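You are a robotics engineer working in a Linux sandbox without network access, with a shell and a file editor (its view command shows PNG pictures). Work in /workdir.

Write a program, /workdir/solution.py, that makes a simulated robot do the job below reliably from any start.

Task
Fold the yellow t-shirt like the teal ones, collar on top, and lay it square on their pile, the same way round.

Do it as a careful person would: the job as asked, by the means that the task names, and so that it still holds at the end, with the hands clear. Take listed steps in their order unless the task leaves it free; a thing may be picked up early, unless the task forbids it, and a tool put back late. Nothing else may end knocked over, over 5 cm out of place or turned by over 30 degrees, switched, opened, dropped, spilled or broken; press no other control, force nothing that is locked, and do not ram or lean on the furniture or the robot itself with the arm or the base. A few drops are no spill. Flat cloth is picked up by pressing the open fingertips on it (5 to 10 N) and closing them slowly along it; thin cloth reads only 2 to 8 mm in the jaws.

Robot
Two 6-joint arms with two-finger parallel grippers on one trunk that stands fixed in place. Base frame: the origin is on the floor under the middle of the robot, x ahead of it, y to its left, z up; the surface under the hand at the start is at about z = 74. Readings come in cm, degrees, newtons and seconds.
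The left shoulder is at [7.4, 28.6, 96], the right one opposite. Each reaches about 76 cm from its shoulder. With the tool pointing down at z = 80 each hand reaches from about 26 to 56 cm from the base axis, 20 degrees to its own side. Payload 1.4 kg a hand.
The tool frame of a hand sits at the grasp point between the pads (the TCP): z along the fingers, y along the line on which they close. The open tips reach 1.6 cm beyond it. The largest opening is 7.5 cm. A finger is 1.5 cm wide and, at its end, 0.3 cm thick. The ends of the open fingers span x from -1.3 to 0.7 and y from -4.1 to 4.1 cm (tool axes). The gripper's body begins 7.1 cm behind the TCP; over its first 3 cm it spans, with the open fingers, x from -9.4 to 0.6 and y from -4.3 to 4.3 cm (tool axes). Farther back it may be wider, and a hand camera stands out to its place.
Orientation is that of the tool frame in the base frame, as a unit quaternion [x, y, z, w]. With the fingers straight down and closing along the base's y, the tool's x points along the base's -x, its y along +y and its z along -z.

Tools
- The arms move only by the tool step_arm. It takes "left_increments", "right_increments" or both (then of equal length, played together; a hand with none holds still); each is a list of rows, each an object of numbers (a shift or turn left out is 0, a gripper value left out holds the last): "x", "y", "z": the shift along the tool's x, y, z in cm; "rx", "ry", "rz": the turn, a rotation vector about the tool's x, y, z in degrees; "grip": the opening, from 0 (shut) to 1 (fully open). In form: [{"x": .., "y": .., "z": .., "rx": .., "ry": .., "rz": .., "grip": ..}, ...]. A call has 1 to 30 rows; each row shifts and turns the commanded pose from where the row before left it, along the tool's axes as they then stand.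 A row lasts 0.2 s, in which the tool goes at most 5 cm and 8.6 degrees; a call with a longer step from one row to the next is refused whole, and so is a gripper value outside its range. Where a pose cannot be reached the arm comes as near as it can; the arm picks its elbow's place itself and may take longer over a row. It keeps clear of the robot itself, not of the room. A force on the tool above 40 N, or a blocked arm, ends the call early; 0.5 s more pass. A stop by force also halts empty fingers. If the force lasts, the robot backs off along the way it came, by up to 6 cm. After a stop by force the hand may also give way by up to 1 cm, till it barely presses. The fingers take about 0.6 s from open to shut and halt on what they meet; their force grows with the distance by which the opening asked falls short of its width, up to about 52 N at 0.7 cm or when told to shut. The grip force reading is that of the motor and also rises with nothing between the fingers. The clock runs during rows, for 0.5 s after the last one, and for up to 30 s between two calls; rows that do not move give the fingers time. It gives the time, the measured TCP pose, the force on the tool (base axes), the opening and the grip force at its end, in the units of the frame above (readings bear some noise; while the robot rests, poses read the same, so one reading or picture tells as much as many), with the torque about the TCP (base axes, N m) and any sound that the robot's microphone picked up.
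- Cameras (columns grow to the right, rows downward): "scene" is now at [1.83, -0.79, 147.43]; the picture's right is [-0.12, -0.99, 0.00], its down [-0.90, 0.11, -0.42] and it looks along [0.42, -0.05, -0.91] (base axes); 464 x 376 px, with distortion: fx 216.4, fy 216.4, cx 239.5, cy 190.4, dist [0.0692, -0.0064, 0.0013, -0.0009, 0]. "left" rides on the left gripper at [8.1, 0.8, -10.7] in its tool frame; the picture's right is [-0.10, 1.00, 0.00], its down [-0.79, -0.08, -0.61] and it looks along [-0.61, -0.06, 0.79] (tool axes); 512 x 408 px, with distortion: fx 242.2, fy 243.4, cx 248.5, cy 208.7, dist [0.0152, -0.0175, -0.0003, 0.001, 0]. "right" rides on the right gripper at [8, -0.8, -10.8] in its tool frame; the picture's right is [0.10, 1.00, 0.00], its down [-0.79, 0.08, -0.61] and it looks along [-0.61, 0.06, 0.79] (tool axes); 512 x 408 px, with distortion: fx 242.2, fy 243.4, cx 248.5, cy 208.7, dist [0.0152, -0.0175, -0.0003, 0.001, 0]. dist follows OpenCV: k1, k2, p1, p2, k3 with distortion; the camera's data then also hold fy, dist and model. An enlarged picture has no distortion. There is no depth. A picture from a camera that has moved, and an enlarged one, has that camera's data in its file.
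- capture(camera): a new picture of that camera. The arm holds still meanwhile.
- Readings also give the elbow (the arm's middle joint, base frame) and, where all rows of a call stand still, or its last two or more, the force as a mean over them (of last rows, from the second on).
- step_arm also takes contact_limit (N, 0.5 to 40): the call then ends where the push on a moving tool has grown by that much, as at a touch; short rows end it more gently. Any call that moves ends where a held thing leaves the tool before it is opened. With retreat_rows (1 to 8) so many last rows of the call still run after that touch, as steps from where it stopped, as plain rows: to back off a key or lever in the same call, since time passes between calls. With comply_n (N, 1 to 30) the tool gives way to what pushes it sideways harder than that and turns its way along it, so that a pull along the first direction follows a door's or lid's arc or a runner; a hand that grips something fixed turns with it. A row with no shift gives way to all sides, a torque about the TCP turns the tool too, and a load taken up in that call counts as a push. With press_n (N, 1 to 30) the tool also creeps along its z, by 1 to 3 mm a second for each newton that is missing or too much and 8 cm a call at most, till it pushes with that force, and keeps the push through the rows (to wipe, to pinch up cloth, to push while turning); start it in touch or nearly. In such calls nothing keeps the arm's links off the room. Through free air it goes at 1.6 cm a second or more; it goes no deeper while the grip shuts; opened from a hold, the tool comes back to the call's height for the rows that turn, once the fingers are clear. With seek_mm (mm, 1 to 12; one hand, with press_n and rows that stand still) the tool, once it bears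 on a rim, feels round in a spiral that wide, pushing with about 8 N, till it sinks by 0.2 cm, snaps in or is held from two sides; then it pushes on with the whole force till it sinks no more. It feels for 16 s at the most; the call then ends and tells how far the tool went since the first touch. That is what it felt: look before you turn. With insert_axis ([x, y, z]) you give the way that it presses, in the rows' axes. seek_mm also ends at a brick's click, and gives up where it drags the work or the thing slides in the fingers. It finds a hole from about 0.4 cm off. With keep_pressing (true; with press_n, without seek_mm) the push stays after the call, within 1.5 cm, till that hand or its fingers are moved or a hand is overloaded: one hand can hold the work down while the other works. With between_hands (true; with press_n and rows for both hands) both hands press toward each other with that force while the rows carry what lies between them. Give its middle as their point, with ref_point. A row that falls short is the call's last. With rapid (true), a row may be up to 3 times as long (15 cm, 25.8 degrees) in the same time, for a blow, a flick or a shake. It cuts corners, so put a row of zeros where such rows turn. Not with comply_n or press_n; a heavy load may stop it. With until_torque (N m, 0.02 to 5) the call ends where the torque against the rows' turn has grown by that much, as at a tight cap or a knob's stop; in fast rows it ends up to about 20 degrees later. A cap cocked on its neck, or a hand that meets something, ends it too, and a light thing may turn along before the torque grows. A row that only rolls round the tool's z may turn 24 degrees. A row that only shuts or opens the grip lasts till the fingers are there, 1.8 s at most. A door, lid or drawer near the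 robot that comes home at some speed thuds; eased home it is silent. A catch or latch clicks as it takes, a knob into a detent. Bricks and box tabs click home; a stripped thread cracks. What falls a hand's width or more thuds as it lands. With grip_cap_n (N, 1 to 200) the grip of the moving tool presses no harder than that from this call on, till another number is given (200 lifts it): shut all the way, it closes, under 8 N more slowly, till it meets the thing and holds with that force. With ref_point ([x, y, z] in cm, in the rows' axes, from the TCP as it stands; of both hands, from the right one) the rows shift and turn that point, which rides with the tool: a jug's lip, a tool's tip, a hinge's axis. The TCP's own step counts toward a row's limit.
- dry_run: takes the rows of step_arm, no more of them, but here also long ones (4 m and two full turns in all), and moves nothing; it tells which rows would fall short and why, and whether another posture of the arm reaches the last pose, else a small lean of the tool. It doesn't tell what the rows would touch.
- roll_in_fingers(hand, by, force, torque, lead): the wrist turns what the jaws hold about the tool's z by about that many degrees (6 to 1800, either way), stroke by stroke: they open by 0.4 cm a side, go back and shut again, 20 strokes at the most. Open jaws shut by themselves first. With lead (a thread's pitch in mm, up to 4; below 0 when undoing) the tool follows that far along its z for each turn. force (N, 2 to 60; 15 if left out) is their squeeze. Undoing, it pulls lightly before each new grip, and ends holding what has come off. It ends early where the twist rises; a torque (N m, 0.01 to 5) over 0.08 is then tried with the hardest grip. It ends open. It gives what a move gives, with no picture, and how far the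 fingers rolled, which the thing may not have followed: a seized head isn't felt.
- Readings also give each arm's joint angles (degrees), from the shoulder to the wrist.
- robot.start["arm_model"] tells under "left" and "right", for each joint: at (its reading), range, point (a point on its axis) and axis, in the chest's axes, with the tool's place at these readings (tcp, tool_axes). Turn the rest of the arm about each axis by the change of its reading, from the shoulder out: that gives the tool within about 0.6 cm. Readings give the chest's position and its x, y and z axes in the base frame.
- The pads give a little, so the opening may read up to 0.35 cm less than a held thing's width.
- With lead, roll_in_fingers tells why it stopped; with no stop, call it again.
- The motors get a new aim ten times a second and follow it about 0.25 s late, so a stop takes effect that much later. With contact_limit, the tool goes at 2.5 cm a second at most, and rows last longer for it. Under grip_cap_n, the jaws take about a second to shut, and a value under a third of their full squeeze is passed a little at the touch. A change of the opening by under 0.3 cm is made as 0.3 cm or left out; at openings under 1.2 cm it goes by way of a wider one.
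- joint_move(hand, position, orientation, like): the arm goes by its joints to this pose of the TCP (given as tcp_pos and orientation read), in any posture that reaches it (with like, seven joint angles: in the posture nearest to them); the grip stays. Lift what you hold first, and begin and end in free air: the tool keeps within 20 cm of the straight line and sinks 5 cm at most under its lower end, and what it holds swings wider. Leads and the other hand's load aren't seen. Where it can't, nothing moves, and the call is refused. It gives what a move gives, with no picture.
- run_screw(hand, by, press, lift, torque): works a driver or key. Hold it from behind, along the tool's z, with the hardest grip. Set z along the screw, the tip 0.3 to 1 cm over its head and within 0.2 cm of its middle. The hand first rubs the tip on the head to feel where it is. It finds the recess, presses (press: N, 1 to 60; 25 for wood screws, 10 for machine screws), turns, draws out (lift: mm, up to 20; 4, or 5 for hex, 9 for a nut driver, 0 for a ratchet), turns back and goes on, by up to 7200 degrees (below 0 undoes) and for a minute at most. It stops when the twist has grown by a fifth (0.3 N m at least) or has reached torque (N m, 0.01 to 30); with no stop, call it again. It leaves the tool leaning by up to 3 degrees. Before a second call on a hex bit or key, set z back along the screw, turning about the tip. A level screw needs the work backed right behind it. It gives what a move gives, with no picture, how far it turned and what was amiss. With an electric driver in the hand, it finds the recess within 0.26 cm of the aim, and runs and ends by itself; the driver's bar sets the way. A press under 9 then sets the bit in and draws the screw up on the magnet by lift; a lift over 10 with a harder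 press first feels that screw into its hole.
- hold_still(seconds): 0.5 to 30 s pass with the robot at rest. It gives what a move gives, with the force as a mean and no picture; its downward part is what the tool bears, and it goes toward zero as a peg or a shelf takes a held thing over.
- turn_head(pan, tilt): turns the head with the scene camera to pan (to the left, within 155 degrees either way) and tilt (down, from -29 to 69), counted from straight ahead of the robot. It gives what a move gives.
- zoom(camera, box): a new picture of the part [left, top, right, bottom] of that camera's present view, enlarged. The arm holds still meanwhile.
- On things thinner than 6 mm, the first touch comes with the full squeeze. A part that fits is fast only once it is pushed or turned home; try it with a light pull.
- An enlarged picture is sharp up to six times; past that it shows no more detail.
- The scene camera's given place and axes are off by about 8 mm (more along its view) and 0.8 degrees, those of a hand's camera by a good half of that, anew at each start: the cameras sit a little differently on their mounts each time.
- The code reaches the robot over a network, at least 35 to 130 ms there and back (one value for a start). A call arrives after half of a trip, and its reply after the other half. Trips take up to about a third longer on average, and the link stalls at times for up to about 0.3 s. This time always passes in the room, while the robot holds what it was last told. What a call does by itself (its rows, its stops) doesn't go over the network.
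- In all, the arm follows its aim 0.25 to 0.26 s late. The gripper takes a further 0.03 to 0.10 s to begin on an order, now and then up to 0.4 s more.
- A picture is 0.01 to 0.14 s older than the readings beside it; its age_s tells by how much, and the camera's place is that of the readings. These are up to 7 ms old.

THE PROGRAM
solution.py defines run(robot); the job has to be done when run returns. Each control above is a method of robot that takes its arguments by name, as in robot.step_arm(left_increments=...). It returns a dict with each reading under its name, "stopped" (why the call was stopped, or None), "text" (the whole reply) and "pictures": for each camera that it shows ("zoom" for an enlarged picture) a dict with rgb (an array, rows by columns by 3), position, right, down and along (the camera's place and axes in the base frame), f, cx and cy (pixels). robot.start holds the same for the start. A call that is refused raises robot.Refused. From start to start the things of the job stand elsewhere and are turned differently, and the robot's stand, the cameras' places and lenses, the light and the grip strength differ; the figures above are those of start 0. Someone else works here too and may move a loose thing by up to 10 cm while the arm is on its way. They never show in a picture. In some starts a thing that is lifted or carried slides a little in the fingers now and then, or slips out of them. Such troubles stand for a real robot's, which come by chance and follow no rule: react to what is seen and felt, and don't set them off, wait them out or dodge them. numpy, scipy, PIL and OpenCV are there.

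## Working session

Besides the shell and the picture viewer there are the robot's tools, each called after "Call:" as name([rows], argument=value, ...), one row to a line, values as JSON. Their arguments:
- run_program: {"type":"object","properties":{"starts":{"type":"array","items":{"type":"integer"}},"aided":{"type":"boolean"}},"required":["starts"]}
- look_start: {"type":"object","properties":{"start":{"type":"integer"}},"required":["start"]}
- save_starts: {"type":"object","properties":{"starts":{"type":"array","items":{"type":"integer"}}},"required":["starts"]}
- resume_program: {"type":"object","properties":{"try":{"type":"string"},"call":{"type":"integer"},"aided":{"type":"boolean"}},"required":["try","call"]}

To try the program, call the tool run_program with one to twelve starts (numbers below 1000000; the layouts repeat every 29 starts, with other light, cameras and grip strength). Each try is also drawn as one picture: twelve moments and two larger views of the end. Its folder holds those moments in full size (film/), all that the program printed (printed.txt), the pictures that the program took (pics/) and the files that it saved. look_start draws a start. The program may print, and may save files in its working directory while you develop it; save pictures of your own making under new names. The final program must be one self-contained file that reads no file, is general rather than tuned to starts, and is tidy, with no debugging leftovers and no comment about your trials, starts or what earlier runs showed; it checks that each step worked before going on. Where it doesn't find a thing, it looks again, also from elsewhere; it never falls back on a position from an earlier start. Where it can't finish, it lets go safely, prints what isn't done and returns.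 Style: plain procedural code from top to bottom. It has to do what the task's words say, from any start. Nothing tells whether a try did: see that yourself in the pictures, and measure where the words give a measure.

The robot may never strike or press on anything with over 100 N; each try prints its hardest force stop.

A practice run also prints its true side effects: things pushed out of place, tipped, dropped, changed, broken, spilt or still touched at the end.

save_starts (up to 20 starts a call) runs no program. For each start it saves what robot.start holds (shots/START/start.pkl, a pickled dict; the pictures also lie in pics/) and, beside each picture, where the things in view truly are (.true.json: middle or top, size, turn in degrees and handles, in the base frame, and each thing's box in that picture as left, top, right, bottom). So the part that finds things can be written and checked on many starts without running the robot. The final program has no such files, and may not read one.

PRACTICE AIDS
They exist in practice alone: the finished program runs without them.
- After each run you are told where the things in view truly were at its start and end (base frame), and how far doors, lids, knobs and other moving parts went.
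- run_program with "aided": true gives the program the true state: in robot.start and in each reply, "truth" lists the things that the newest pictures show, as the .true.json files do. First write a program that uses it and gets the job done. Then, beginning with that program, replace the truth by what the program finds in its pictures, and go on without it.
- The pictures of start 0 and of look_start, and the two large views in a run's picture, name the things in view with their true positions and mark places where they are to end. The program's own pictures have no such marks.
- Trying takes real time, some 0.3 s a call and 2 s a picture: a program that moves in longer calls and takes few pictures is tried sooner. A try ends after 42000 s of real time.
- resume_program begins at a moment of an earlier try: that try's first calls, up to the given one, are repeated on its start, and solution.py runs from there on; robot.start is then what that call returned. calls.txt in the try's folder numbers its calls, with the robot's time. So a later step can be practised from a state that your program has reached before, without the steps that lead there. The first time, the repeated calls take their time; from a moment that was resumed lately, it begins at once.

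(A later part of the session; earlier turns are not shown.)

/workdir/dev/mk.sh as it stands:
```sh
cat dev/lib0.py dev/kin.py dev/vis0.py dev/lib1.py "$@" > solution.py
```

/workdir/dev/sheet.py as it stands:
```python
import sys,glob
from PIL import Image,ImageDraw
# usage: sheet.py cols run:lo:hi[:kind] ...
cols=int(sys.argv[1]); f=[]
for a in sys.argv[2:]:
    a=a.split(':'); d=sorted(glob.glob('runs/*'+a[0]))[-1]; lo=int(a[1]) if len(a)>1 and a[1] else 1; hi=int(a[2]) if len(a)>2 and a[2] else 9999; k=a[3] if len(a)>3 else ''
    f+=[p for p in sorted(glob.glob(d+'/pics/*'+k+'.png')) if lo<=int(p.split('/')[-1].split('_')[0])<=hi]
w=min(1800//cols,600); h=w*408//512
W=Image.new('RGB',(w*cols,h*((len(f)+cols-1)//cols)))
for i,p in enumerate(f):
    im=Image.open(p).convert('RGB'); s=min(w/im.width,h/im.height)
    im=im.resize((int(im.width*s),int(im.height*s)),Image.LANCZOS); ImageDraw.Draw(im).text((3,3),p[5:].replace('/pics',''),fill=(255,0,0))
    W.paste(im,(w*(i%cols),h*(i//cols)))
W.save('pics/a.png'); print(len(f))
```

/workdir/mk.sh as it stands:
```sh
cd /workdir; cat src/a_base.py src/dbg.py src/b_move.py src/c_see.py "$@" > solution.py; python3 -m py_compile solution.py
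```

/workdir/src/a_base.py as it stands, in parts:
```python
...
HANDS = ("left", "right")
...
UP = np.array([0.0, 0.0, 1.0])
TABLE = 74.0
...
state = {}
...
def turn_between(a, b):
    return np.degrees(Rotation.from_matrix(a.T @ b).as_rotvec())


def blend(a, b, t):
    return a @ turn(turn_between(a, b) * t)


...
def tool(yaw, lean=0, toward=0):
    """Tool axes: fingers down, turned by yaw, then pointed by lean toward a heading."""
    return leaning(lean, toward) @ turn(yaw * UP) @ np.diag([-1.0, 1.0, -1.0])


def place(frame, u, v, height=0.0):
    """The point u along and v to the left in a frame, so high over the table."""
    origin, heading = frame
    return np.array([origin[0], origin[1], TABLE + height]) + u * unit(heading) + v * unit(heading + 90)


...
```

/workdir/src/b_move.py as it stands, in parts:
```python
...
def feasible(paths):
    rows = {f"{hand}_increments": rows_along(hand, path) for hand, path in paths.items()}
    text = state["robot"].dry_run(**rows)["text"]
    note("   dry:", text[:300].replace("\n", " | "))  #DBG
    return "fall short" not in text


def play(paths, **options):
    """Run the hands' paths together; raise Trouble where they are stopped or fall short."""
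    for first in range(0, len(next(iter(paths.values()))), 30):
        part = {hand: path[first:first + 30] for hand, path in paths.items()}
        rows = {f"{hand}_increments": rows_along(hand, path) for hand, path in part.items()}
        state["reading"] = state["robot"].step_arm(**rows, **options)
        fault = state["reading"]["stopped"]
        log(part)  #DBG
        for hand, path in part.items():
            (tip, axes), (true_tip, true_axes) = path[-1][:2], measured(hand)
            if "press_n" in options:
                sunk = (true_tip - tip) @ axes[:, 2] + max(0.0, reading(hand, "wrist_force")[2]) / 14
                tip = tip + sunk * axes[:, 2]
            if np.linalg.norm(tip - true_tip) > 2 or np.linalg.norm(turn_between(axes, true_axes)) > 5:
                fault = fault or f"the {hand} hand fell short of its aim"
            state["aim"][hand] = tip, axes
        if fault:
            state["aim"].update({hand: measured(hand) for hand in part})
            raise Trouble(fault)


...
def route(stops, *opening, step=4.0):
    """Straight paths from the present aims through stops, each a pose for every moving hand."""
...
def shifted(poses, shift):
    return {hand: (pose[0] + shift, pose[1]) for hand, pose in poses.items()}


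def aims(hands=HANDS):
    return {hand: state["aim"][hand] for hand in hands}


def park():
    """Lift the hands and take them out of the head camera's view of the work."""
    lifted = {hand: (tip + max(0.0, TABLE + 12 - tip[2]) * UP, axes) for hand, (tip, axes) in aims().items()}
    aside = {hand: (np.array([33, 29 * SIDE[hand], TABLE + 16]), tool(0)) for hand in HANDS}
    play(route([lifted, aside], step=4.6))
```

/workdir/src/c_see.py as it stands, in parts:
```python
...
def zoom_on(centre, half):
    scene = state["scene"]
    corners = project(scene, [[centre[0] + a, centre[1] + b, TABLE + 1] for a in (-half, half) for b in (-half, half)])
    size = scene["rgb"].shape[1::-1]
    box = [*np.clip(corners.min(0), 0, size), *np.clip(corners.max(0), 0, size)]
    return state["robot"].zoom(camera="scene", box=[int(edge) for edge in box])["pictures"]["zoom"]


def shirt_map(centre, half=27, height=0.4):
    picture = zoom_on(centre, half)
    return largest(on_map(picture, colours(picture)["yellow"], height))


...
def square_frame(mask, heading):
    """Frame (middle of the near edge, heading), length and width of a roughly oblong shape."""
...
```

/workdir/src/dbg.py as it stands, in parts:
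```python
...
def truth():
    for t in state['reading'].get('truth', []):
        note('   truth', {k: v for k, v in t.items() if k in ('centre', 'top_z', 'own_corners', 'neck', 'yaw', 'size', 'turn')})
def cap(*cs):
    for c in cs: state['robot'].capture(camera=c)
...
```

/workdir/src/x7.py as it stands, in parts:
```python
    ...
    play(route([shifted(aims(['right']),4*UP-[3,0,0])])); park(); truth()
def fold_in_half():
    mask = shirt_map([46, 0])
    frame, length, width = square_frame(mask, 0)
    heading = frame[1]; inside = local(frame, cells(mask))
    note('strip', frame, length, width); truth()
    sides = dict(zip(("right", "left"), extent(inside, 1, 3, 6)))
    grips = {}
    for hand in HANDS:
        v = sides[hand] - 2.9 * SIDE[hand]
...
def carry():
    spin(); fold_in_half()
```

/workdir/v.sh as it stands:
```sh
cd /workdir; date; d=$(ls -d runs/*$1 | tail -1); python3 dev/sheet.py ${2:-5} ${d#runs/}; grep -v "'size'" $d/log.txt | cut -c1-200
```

View /workdir/pics/a.png

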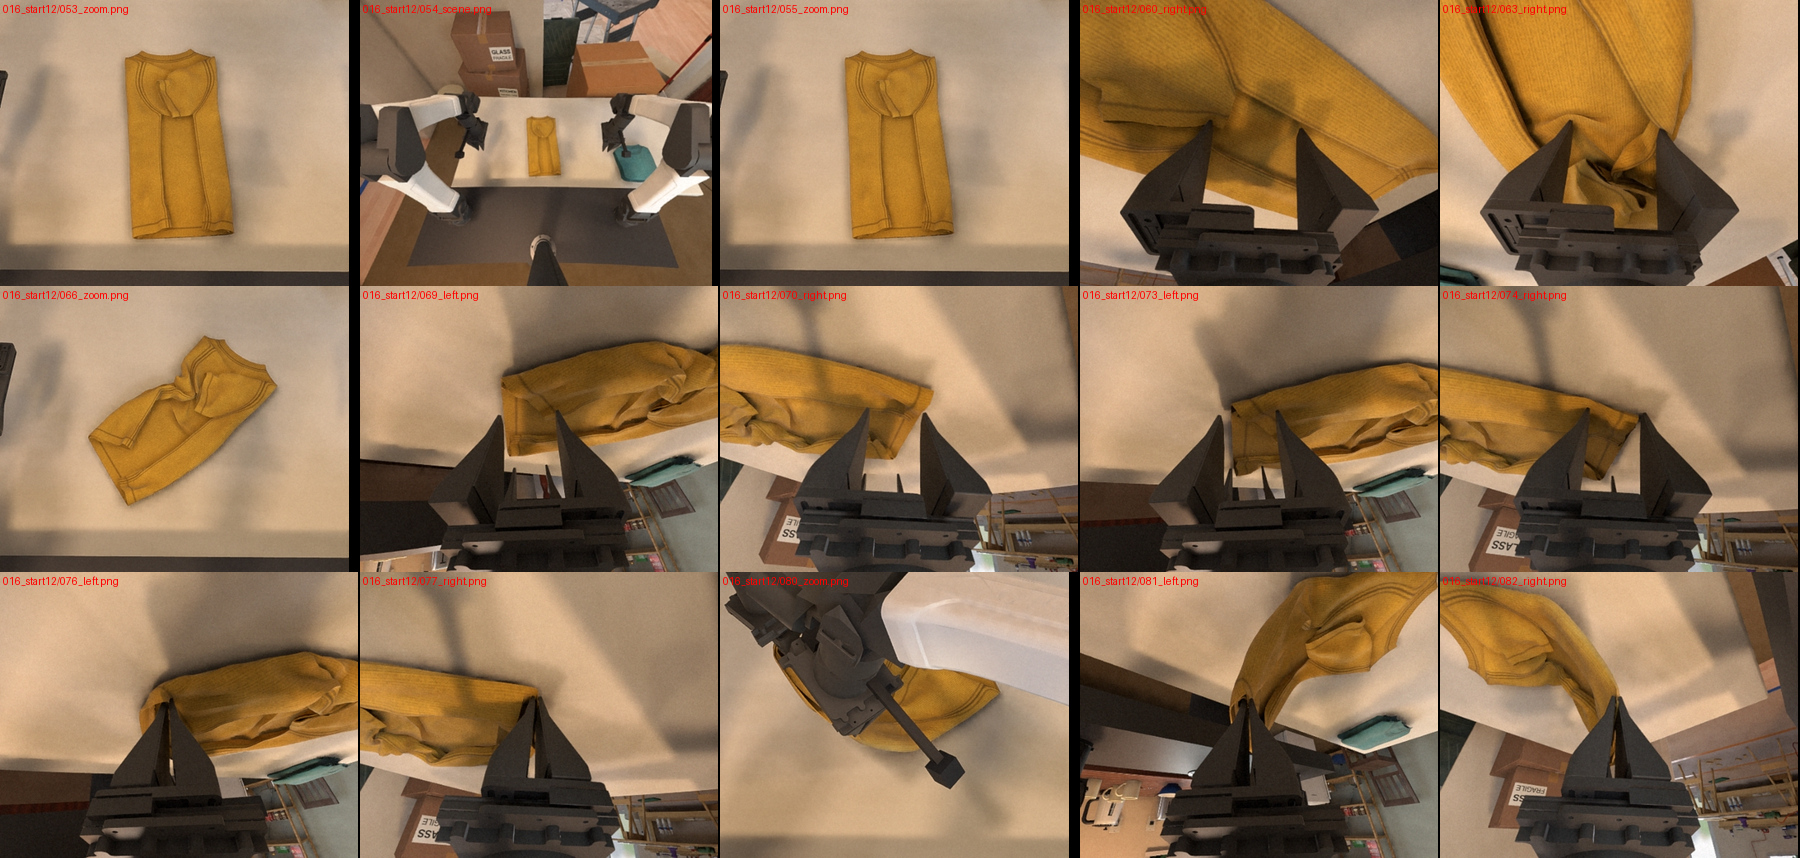

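```bash
cd /workdir; python3 - <<'EOF'
s=open('src/x7.py').read()
s='''
def slide(frame, goal, spots, yaws):
    def pose(hand, t):
        now = frame[0] + (goal[0] - frame[0]) * t, frame[1] + (goal[1] - frame[1]) * t
        yaw = yaws[hand] + now[1] - frame[1]
        return place(now, *spots[hand], 0.7) - state["offset"][hand], tool(yaw, 15, yaw)
    down = {hand: pose(hand, 0) for hand in spots}
    paths=route([shifted(down, 5 * UP),shifted(down, 1.5 * UP),down], 1.5, step=4.6); feasible(paths); play(paths)
    play({hand: [p] * 3 for hand, p in aims(spots).items()}, press_n=6); cap(*HANDS)
    sunk = {hand: state["aim"][hand][0] - down[hand][0] for hand in spots}
    count = int(max(abs(goal[1] - frame[1]) / 8, max(np.linalg.norm(pose(hand, 1)[0] - down[hand][0]) for hand in spots) / 1.5)) + 1
    paths={hand: [(pose(hand, t)[0] + sunk[hand], pose(hand, t)[1]) for t in np.arange(1, count + 1) / count * 1.03] for hand in spots}
    feasible(paths); play(paths, press_n=3); cap(*HANDS)
    play(route([shifted(aims(spots), 5 * UP)]))
def spin():
    state['offset']={'left':np.array([.6,-.5,0]),'right':np.array([.7,-1,0])}
    mask = shirt_map([46, 0])
    frame, length, width = square_frame(mask, 0); heading=frame[1]
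    c=place(frame,19,0); q=np.array([44.,2,74])
    slide((c,heading),(q,-88),{'left':(-7,6),'right':(7,-6)},{'left':0,'right':90}); truth(); zoom_on([45,0],27)
    slide((q,-88),(np.array([47.,0,74]),-180),{'left':(-7,-6),'right':(7,6)},{'left':0,'right':90})
    play(route([shifted(aims(),2*UP-[5,0,0])])); park(); truth()
'''+s[s.index('def fold_in_half'):]
open('src/x7.py','w').write(s)
EOF
sh mk.sh src/xp.py src/x7.py
```

```text
(no output)
```

Call:
resume_program(try="009_start12", call=45, aided=true)

```text
start 12: the program ran to its end; ended at 58 s after 12 calls; force stops 0; side effects: child tee is still touched; picture: runs/017_start12/film.png
truly, at the start (base frame, cm): yellow t-shirt middle [42.2, -2.3, 74.2], its own corners (two of the hem, then the upper outer ends) [[21.5, -17.2, 74.2], [21.8, 13.0, 74.2], [52.5, 20.6, 74.3], [52.0, -25.5, 74.3]], the middle of its top edge [60.2, -2.5, 74.2], 100% lying open; folded teal t-shirt middle [32.2, -47.7, 77.0], turned -86.0 degrees; folded teal t-shirt middle [31.6, -47.3, 75.0], turned -89.0 degrees
truly, at the end (base frame, cm): yellow t-shirt middle [44.4, 1.0, 74.7], its own corners (two of the hem, then the upper outer ends) [[37.0, 18.4, 75.0], [44.0, 19.3, 75.8], [42.0, -9.3, 75.5], [48.1, -8.6, 75.9]], the middle of its top edge [47.5, -15.5, 74.2], 53% lying open; folded teal t-shirt middle [31.6, -47.3, 75.0], turned -89.0 degrees; folded teal t-shirt middle [32.2, -47.7, 77.0], turned -86.0 degrees
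trouble the right hand fell short of its aim
```

```bash
sh /workdir/v.sh _start12 6
```

```text
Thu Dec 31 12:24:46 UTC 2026
8
   dry: every row is in reach
   21  53.6 slide l [35.48  6.35 74.6 ] err [-0.3   0.24 -0.1 ] 0.7deg F [-0.1, 0.3, 1.8] gap 1.5 0.1 
   21  53.6 slide r [50.5  -4.46 75.58] err [-0.1  -0.23  0.88] 0.2deg F [0.4, 0.0, 0.6] gap 1.5 0.0 
   51  54.7 slide l [35.5   6.41 74.53] err [-0.28  0.3  -0.17] 0.7deg F [-1.1, 0.8, 5.4] gap 1.5 0.0 
   51  54.7 slide r [50.39 -4.28 74.9 ] err [-0.21 -0.06  0.2 ] 0.2deg F [0.6, -0.8, 5.8] gap 1.5 0.0 
   dry: every row is in reach
  145  58.1 slide l [49.13  9.86 74.57] err [-0.49  0.39  0.33] 0.6deg F [-3.5, 1.3, 1.6] gap 1.5 0.2 
  145  58.1 slide r [38.99 -3.54 74.83] err [1.78 0.27 0.33] 4.5deg F [1.7, -2.3, 12.7] gap 1.48 0.0 
```

View /workdir/pics/a.png

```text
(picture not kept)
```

```bash
cd /workdir; python3 - <<'EOF'
s=open('src/x7.py').read()
s=s.replace('- down[hand][0] for hand in spots}\n    count','- down[hand][0] + 0.25 * UP for hand in spots}\n    count').replace('/ 1.5)) + 1','/ 1.1)) + 1').replace('press_n=3); cap','press_n=2); cap').replace('* 1.03','* 1.05')
s=s.replace("(-7,6)","(-7.5,5.7)").replace("(7,-6)","(7.5,-5.7)").replace("(-7,-6)","(-7.5,-5.7)").replace("(7,6)","(7.5,5.7)")
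open('src/x7.py','w').write(s)
s=open('src/b_move.py').read()
s=s.replace('''            if np.linalg.norm(tip - true_tip) > 2 or np.linalg.norm(turn_between(axes, true_axes)) > 5:''','''            lag = max(np.linalg.norm(tip - true_tip) / 2, np.linalg.norm(turn_between(axes, true_axes)) / 5)
            if lag > (2 if "press_n" in options else 1):''')
open('src/b_move.py','w').write(s)
EOF
sh mk.sh src/xp.py src/x7.py
```

```text
(no output)
```

Call:
resume_program(try="009_start12", call=45, aided=true)

```text
start 12: the program ran to its end; ended at 79 s after 33 calls; force stops 1, the hardest at 48 N; side effects: child tee is still touched; picture: runs/018_start12/film.png
truly, at the start (base frame, cm): yellow t-shirt middle [42.2, -2.3, 74.2], its own corners (two of the hem, then the upper outer ends) [[21.5, -17.2, 74.2], [21.8, 13.0, 74.2], [52.5, 20.6, 74.3], [52.0, -25.5, 74.3]], the middle of its top edge [60.2, -2.5, 74.2], 100% lying open; folded teal t-shirt middle [32.2, -47.7, 77.0], turned -86.0 degrees; folded teal t-shirt middle [31.6, -47.3, 75.0], turned -89.0 degrees
truly, at the end (base frame, cm): yellow t-shirt middle [45.7, 0.2, 74.6], its own corners (two of the hem, then the upper outer ends) [[64.0, 7.2, 75.0], [64.9, 0.4, 75.8], [35.1, 3.0, 75.4], [35.9, -3.2, 75.9]], the middle of its top edge [28.5, -2.6, 74.2], 55% lying open; folded teal t-shirt middle [31.6, -47.3, 75.0], turned -89.0 degrees; folded teal t-shirt middle [32.2, -47.7, 77.0], turned -86.0 degrees
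trouble stopped in row 4 (left hand): the force on the tool passed its limit at 48 N (the readings are from after the stop); the commanded pose is now the measured one
```

```bash
sh /workdir/v.sh _start12 6
```

```text
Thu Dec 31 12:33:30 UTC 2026
18
   dry: every row is in reach
   13  53.6 slide l [34.97  6.02 74.62] err [-0.33  0.25 -0.08] 0.7deg F [0.2, 0.2, 1.4] gap 1.5 0.1 
   13  53.6 slide r [50.94 -4.11 75.57] err [-0.13 -0.23  0.87] 0.5deg F [1.5, 0.5, 0.3] gap 1.5 0.0 
   33  54.7 slide l [34.99  6.12 74.51] err [-0.31  0.36 -0.19] 0.7deg F [-0.7, 0.6, 6.4] gap 1.5 0.1 
   33  54.7 slide r [50.91 -4.   74.88] err [-0.17 -0.11  0.18] 0.2deg F [2.1, -0.5, 3.7] gap 1.5 0.0 
   dry: every row is in reach
  105  58.1 slide l [49.07 10.24 74.66] err [-0.52  0.42  0.25] 0.6deg F [-1.9, 1.9, 1.4] gap 1.5 0.1 
  105  58.1 slide r [38.86 -3.74 74.77] err [ 1.59  0.38 -0.12] 3.7deg F [0.3, -2.8, 12.6] gap 1.48 0.1 
  127  59.2 slide l [49.37 10.23 79.4 ] err [-0.23  0.35 -0.23] 0.5deg F [0.0, 0.1, -1.0] gap 1.5 0.0 
  127  59.2 slide r [37.46 -4.03 78.89] err [-0.18  0.14  0.36] 0.7deg F [-0.1, 0.8, -0.7] gap 1.5 0.0 
   truth {'centre': [44.0, 1.2, 74.6], 'top_z': 76.6, 'own_corners': [[37.6, 19.5, 75.0], [44.6, 20.0, 75.8], [41.0, -9.2, 75.4], [47.1, -8.5, 75.9]], 'neck': [46.4, -15.7, 74.2]}
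   dry: every row is in reach
  141  62.7 slide l [37.17  9.89 74.73] err [-0.27  0.09  0.03] 0.7deg F [-0.4, 0.4, 1.8] gap 1.5 0.0 
  141  62.7 slide r [49.03 -4.01 75.32] err [-0.23  0.29  0.62] 0.4deg F [0.4, -0.2, 1.2] gap 1.5 0.0 
  166  63.8 slide l [37.14  9.89 74.49] err [-0.3   0.09 -0.21] 0.7deg F [-1.4, 1.3, 7.3] gap 1.5 0.1 
  166  63.8 slide r [48.92 -3.85 74.8 ] err [-0.34  0.45  0.1 ] 0.4deg F [-0.9, -0.1, 5.7] gap 1.5 0.0 
   dry: every row is in reach
  230  67.9 slide l [54.25  5.8  74.7 ] err [-0.4   0.32  0.38] 0.6deg F [-3.4, 0.8, 1.3] gap 1.5 0.1 
  230  67.9 slide r [39.01 -3.64 74.86] err [0.49 0.43 0.33] 1.8deg F [1.7, -0.7, 8.2] gap 1.48 0.0 
  245  69.2 slide l [54.08  5.63 78.35] err [-0.58  0.06 -1.3 ] 0.1deg F [0.4, -0.8, 0.6] gap 1.5 0.1 
  245  69.2 slide r [38.42 -3.77 79.58] err [-0.19  0.31  0.42] 0.3deg F [1.1, 1.3, 0.1] gap 1.5 0.1 
  247  70.2 spin l [49.08  5.59 79.92] err [-0.58  0.02 -1.73] 0.2deg F [2.7, -1.2, -0.5] gap 1.5 0.0 
  247  70.2 spin r [33.29 -3.59 81.4 ] err [-0.33  0.49  0.23] 0.3deg F [1.2, 2.0, -0.4] gap 1.5 0.1 
  253  73.6 park l [32.34 28.9  88.54] err [-0.66 -0.1  -1.46] 0.5deg F [1.0, 0.4, 0.7] gap 1.5 0.0 
  253  73.6 park r [ 32.52 -28.68  90.31] err [-0.48  0.32  0.31] 0.3deg F [-1.3, 1.0, -0.3] gap 1.5 0.1 
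   truth {'centre': [45.7, 0.2, 74.6], 'top_z': 76.4, 'own_corners': [[64.0, 7.2, 75.0], [64.9, 0.4, 75.8], [35.1, 3.0, 75.4], [35.9, -3.2, 75.9]], 'neck': [28.5, -2.6, 74.2]}
strip (array([28.38752433, -2.45020334, 74.        ]), np.float64(8.327932623343294)) 38.16201261672164 17.290883833391774
   truth {'centre': [45.7, 0.2, 74.6], 'top_z': 76.4, 'own_corners': [[64.0, 7.2, 75.0], [64.9, 0.4, 75.8], [35.1, 3.0, 75.4], [35.9, -3.2, 75.9]], 'neck': [28.5, -2.6, 74.2]}
  258  76.9 pinch l [29.15  5.07 77.21] err [-0.59  0.22 -1.49] 0.1deg F [-0.6, 1.5, 0.8] gap 4.6 0.0 
  258  76.9 pinch r [29.79 -6.9  78.96] err [-0.44  0.22  0.26] 0.4deg F [-0.9, -1.4, 0.1] gap 4.6 0.1 
   locate left [ 0.86 -0.32  0.04  1.53 -0.4  -2.1 ] share 1.00 174 [0.   0.49 0.04]
   locate right [ 0.5  -0.99 -0.06 -2.63  5.49 -3.13] share 1.00 59 [-0.11 -0.11 -0.08]
  276  79.0 pinch l [28.89  4.77 74.66] err [-0.6   0.1  -0.21] 0.4deg F [-0.5, 1.5, 5.0] gap 4.6 0.2 stopped in row 4 (left hand): the force on the tool passed its limit at 48 N (the readings are fro
  276  79.0 pinch r [30.17 -6.8  75.61] err [-0.26  0.34  0.73] 0.3deg F [0.4, 0.7, -0.6] gap 4.6 0.0 stopped in row 4 (left hand): the force on the tool passed its limit at 48 N (the readings are fro
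     > stops so far: 1, the hardest at 48 N
     > stopped in row 4 (left hand): the force on the tool passed its limit at 48 N (the readings are from after the stop); the commanded pose is now the measured one
```

View /workdir/pics/a.png

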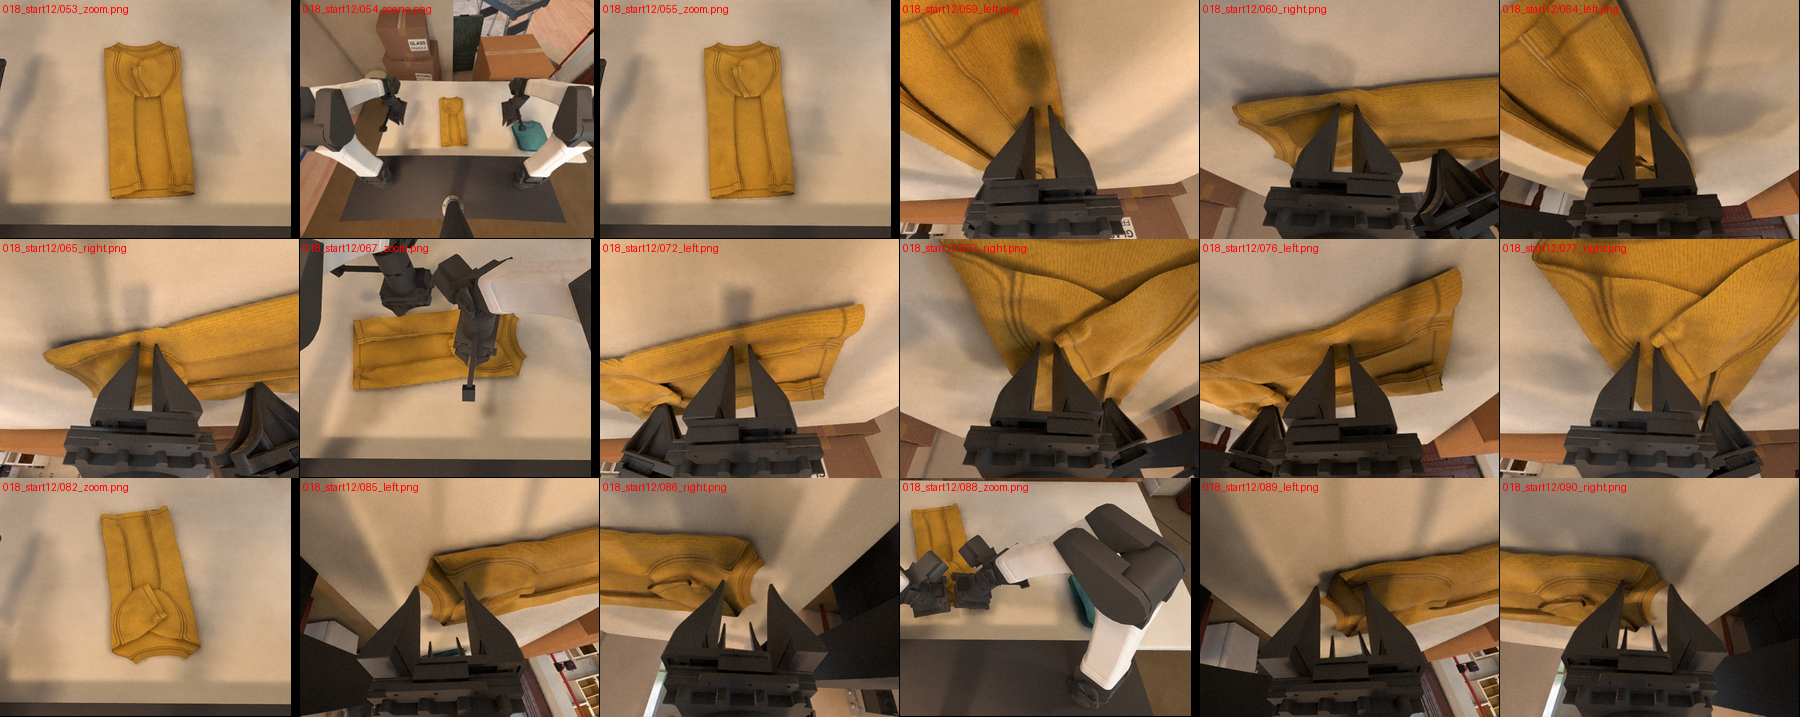

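```bash
cd /workdir; python3 - <<'EOF'
s=open('src/b_move.py').read()
s=s.replace('''            state["aim"][hand] = tip, axes
        if fault:''','''            if "press_n" not in options and tip[2] > TABLE + 3.5:
                trust = 1.0 if lag > 0.45 else 0.5
                tip, axes = tip + trust * (true_tip - tip), blend(axes, true_axes, trust)
            state["aim"][hand] = tip, axes
        if fault:''').replace('np.linalg.norm(tip - true_tip) / 2,','np.linalg.norm(tip - true_tip) / 2.5,').replace('lag > 0.45','lag > 0.35')
open('src/b_move.py','w').write(s)
s=open('src/x7.py').read()
s=s.replace("spin(); fold_in_half()","state['offset']={'left':np.array([.6,-.5,0]),'right':np.array([.7,-1,0])}; fold_in_half()")
open('src/x7.py','w').write(s)
EOF
sh mk.sh src/xp.py src/x7.py; tail -14 runs/018_start12/calls.txt | tr '\n' ';'
```

```text
65 67.9 s step_arm;66 68.0 s capture;67 68.1 s capture;68 69.2 s step_arm;69 70.2 s step_arm;70 73.6 s step_arm;71 73.7 s zoom;72 76.9 s step_arm;73 76.9 s capture;74 77.1 s capture;75 79.0 s step_arm;76 79.0 s zoom;77 79.1 s capture;78 79.1 s capture;
```

Call:
resume_program(try="018_start12", call=70, aided=true)

```text
start 12: the program ran to its end; ended at 94 s after 26 calls; force stops 0; side effects: none; picture: runs/019_start12/film.png
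truly, at the start (base frame, cm): yellow t-shirt middle [42.2, -2.3, 74.2], its own corners (two of the hem, then the upper outer ends) [[21.5, -17.2, 74.2], [21.8, 13.0, 74.2], [52.5, 20.6, 74.3], [52.0, -25.5, 74.3]], the middle of its top edge [60.2, -2.5, 74.2], 100% lying open; folded teal t-shirt middle [32.2, -47.7, 77.0], turned -86.0 degrees; folded teal t-shirt middle [31.6, -47.3, 75.0], turned -89.0 degrees
truly, at the end (base frame, cm): yellow t-shirt middle [46.9, 1.0, 75.3], its own corners (two of the hem, then the upper outer ends) [[54.4, 6.3, 75.0], [55.0, -0.7, 75.2], [49.4, 5.3, 75.7], [52.5, 1.5, 74.8]], the middle of its top edge [54.6, 1.2, 76.8], 27% lying open; folded teal t-shirt middle [32.2, -47.7, 77.0], turned -86.0 degrees; folded teal t-shirt middle [31.6, -47.3, 75.0], turned -89.0 degrees
```

```bash
sh /workdir/v.sh _start12 5
```

```text
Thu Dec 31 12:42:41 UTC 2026
15
strip (array([28.38662029, -2.45891809, 74.        ]), np.float64(8.322130764115554)) 38.15467491842439 17.27654644328333
   truth {'centre': [45.7, 0.2, 74.6], 'top_z': 76.4, 'own_corners': [[64.0, 7.2, 75.0], [64.9, 0.4, 75.8], [35.1, 3.0, 75.4], [35.9, -3.2, 75.9]], 'neck': [28.5, -2.6, 74.2]}
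  243  77.0 pinch l [30.    5.08 78.75] err [0.25 0.25 0.05] 0.6deg F [0.7, 0.1, 0.0] gap 4.6 0.1 
  243  77.0 pinch r [30.25 -7.22 78.83] err [ 0.02 -0.09  0.13] 0.3deg F [-0.4, -0.8, 0.1] gap 4.6 0.0 
   locate left [ 0.85 -0.46 -0.05  1.49 -0.86 -1.67] share 0.91 205 [0.   0.49 0.04]
   locate right [ 0.38 -1.07 -0.03 -2.55  4.58 -3.79] share 0.99 78 [-0.06 -0.12 -0.04]
  255  78.6 pinch l [29.62  4.83 74.79] err [ 0.13  0.04 -0.08] 0.1deg F [-0.5, 0.5, 0.7] gap 4.6 0.1 
  255  78.6 pinch r [30.74 -6.88 74.97] err [0.19 0.17 0.1 ] 0.2deg F [-0.6, -0.1, 2.3] gap 4.58 0.2 
  275  79.8 pinch l [29.62  4.83 74.61] err [ 0.13  0.04 -0.27] 0.3deg F [-2.2, 3.1, 7.4] gap 4.6 0.1 
  275  79.8 pinch r [30.79 -6.77 74.87] err [0.24 0.28 0.  ] 0.3deg F [-2.6, -1.5, 6.5] gap 4.58 0.1 
  306  81.5 pinch l [32.1   4.64 74.58] err [ 0.19 -0.2   0.42] 0.6deg F [-2.8, 0.6, 3.6] gap 0.28 53.3 
  306  81.5 pinch r [32.9  -6.09 74.95] err [0.04 0.4  0.62] 1.1deg F [-1.6, -0.6, 7.9] gap 0.44 17.8 
  354  83.6 fold_in_half l [30.77  4.74 91.99] err [ 0.17  0.07 -0.01] 0.4deg F [0.2, 0.2, -1.5] gap 0.28 53.3 
  354  83.6 fold_in_half r [32.98 -6.51 92.43] err [ 0.19 -0.07  0.43] 0.3deg F [-0.9, -0.9, -0.6] gap 0.42 16.6 
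   truth {'centre': [39.1, -0.4, 81.1], 'top_z': 93.7, 'own_corners': [[54.3, 6.3, 75.0], [55.1, -0.6, 75.7], [31.4, 2.9, 87.4], [35.0, -2.9, 87.9]], 'neck': [30.8, -2.7, 92.2]}
collar 29.00470299633612
   dry: every row is in reach
  418  86.7 fold_in_half l [50.98  7.86 77.13] err [0.09 0.23 0.63] 0.5deg F [0.7, 0.1, 1.1] gap 0.28 52.9 
  418  86.7 fold_in_half r [53.19 -3.26 77.06] err [0.11 0.22 0.56] 0.4deg F [-3.9, -0.8, 0.6] gap 0.42 16.8 
   truth {'centre': [46.8, 1.0, 75.3], 'top_z': 78.7, 'own_corners': [[54.3, 6.2, 75.1], [55.1, -0.7, 75.7], [49.4, 5.3, 75.4], [52.5, 1.6, 74.9]], 'neck': [51.3, 0.5, 77.6]}
   dry: every row is in reach
  460  89.1 fold_in_half l [53.29  8.16 83.6 ] err [-0.08  0.16  0.1 ] 0.4deg F [3.8, -1.5, -0.4] gap 2.46 0.0 
  460  89.1 fold_in_half r [55.54 -3.28 83.51] err [-0.01 -0.16  0.01] 0.2deg F [-2.3, -0.9, -0.8] gap 2.52 0.1 
  464  90.1 fold_in_half l [47.36  7.29 85.43] err [-0.03  0.08 -0.12] 0.2deg F [3.2, -0.3, -0.8] gap 2.46 0.1 
  464  90.1 fold_in_half r [49.68 -3.88 85.83] err [0.07 0.19 0.33] 0.5deg F [3.2, 0.8, -0.4] gap 2.52 0.0 
  471  93.5 park l [33.03 29.06 90.16] err [0.03 0.06 0.16] 0.5deg F [-1.2, -0.4, 0.3] gap 2.46 0.1 
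  471  93.5 park r [ 33.04 -29.31  89.81] err [ 0.04 -0.31 -0.19] 0.2deg F [2.0, -0.5, 0.6] gap 2.52 0.0 
packet ((array([38.53210664, -0.75292854, 74.        ]), np.float64(10.159960297663456)), np.float64(19.321572933660143), np.float64(17.47823437637514))
   truth {'centre': [46.9, 1.0, 75.3], 'top_z': 78.3, 'own_corners': [[54.4, 6.3, 75.0], [55.0, -0.7, 75.2], [49.4, 5.3, 75.7], [52.5, 1.5, 74.8]], 'neck': [54.6, 1.2, 76.8]}
```

View /workdir/pics/a.png

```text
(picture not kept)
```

```bash
cd /workdir; cat > dev/big.py <<'EOF'
import sys,glob
from PIL import Image
d=sorted(glob.glob('runs/*'+sys.argv[1]))[-1]; f=[glob.glob(f'{d}/pics/{int(n):03d}_*.png')[0] for n in sys.argv[2:]]
c=2 if len(f)<=4 else 3; w=1700//c; h=w*408//512
W=Image.new('RGB',(w*min(c,len(f)),h*((len(f)+c-1)//c)))
for i,p in enumerate(f):
    im=Image.open(p).convert('RGB'); s=min(w/im.width,h/im.height); W.paste(im.resize((int(im.width*s),int(im.height*s)),Image.LANCZOS),(w*(i%c),h*(i//c)))
W.save('pics/a.png')
EOF
python3 dev/big.py 019_start12 112 104 106 100; tail -12 runs/019_start12/calls.txt | tr '\n' ';'
```

```text
85 83.7 s capture;86 83.8 s capture;87 83.9 s dry_run;88 86.7 s step_arm;89 86.7 s zoom;90 86.8 s capture;91 86.8 s capture;92 87.0 s dry_run;93 89.1 s step_arm;94 90.1 s step_arm;95 93.5 s step_arm;96 93.5 s zoom;
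```

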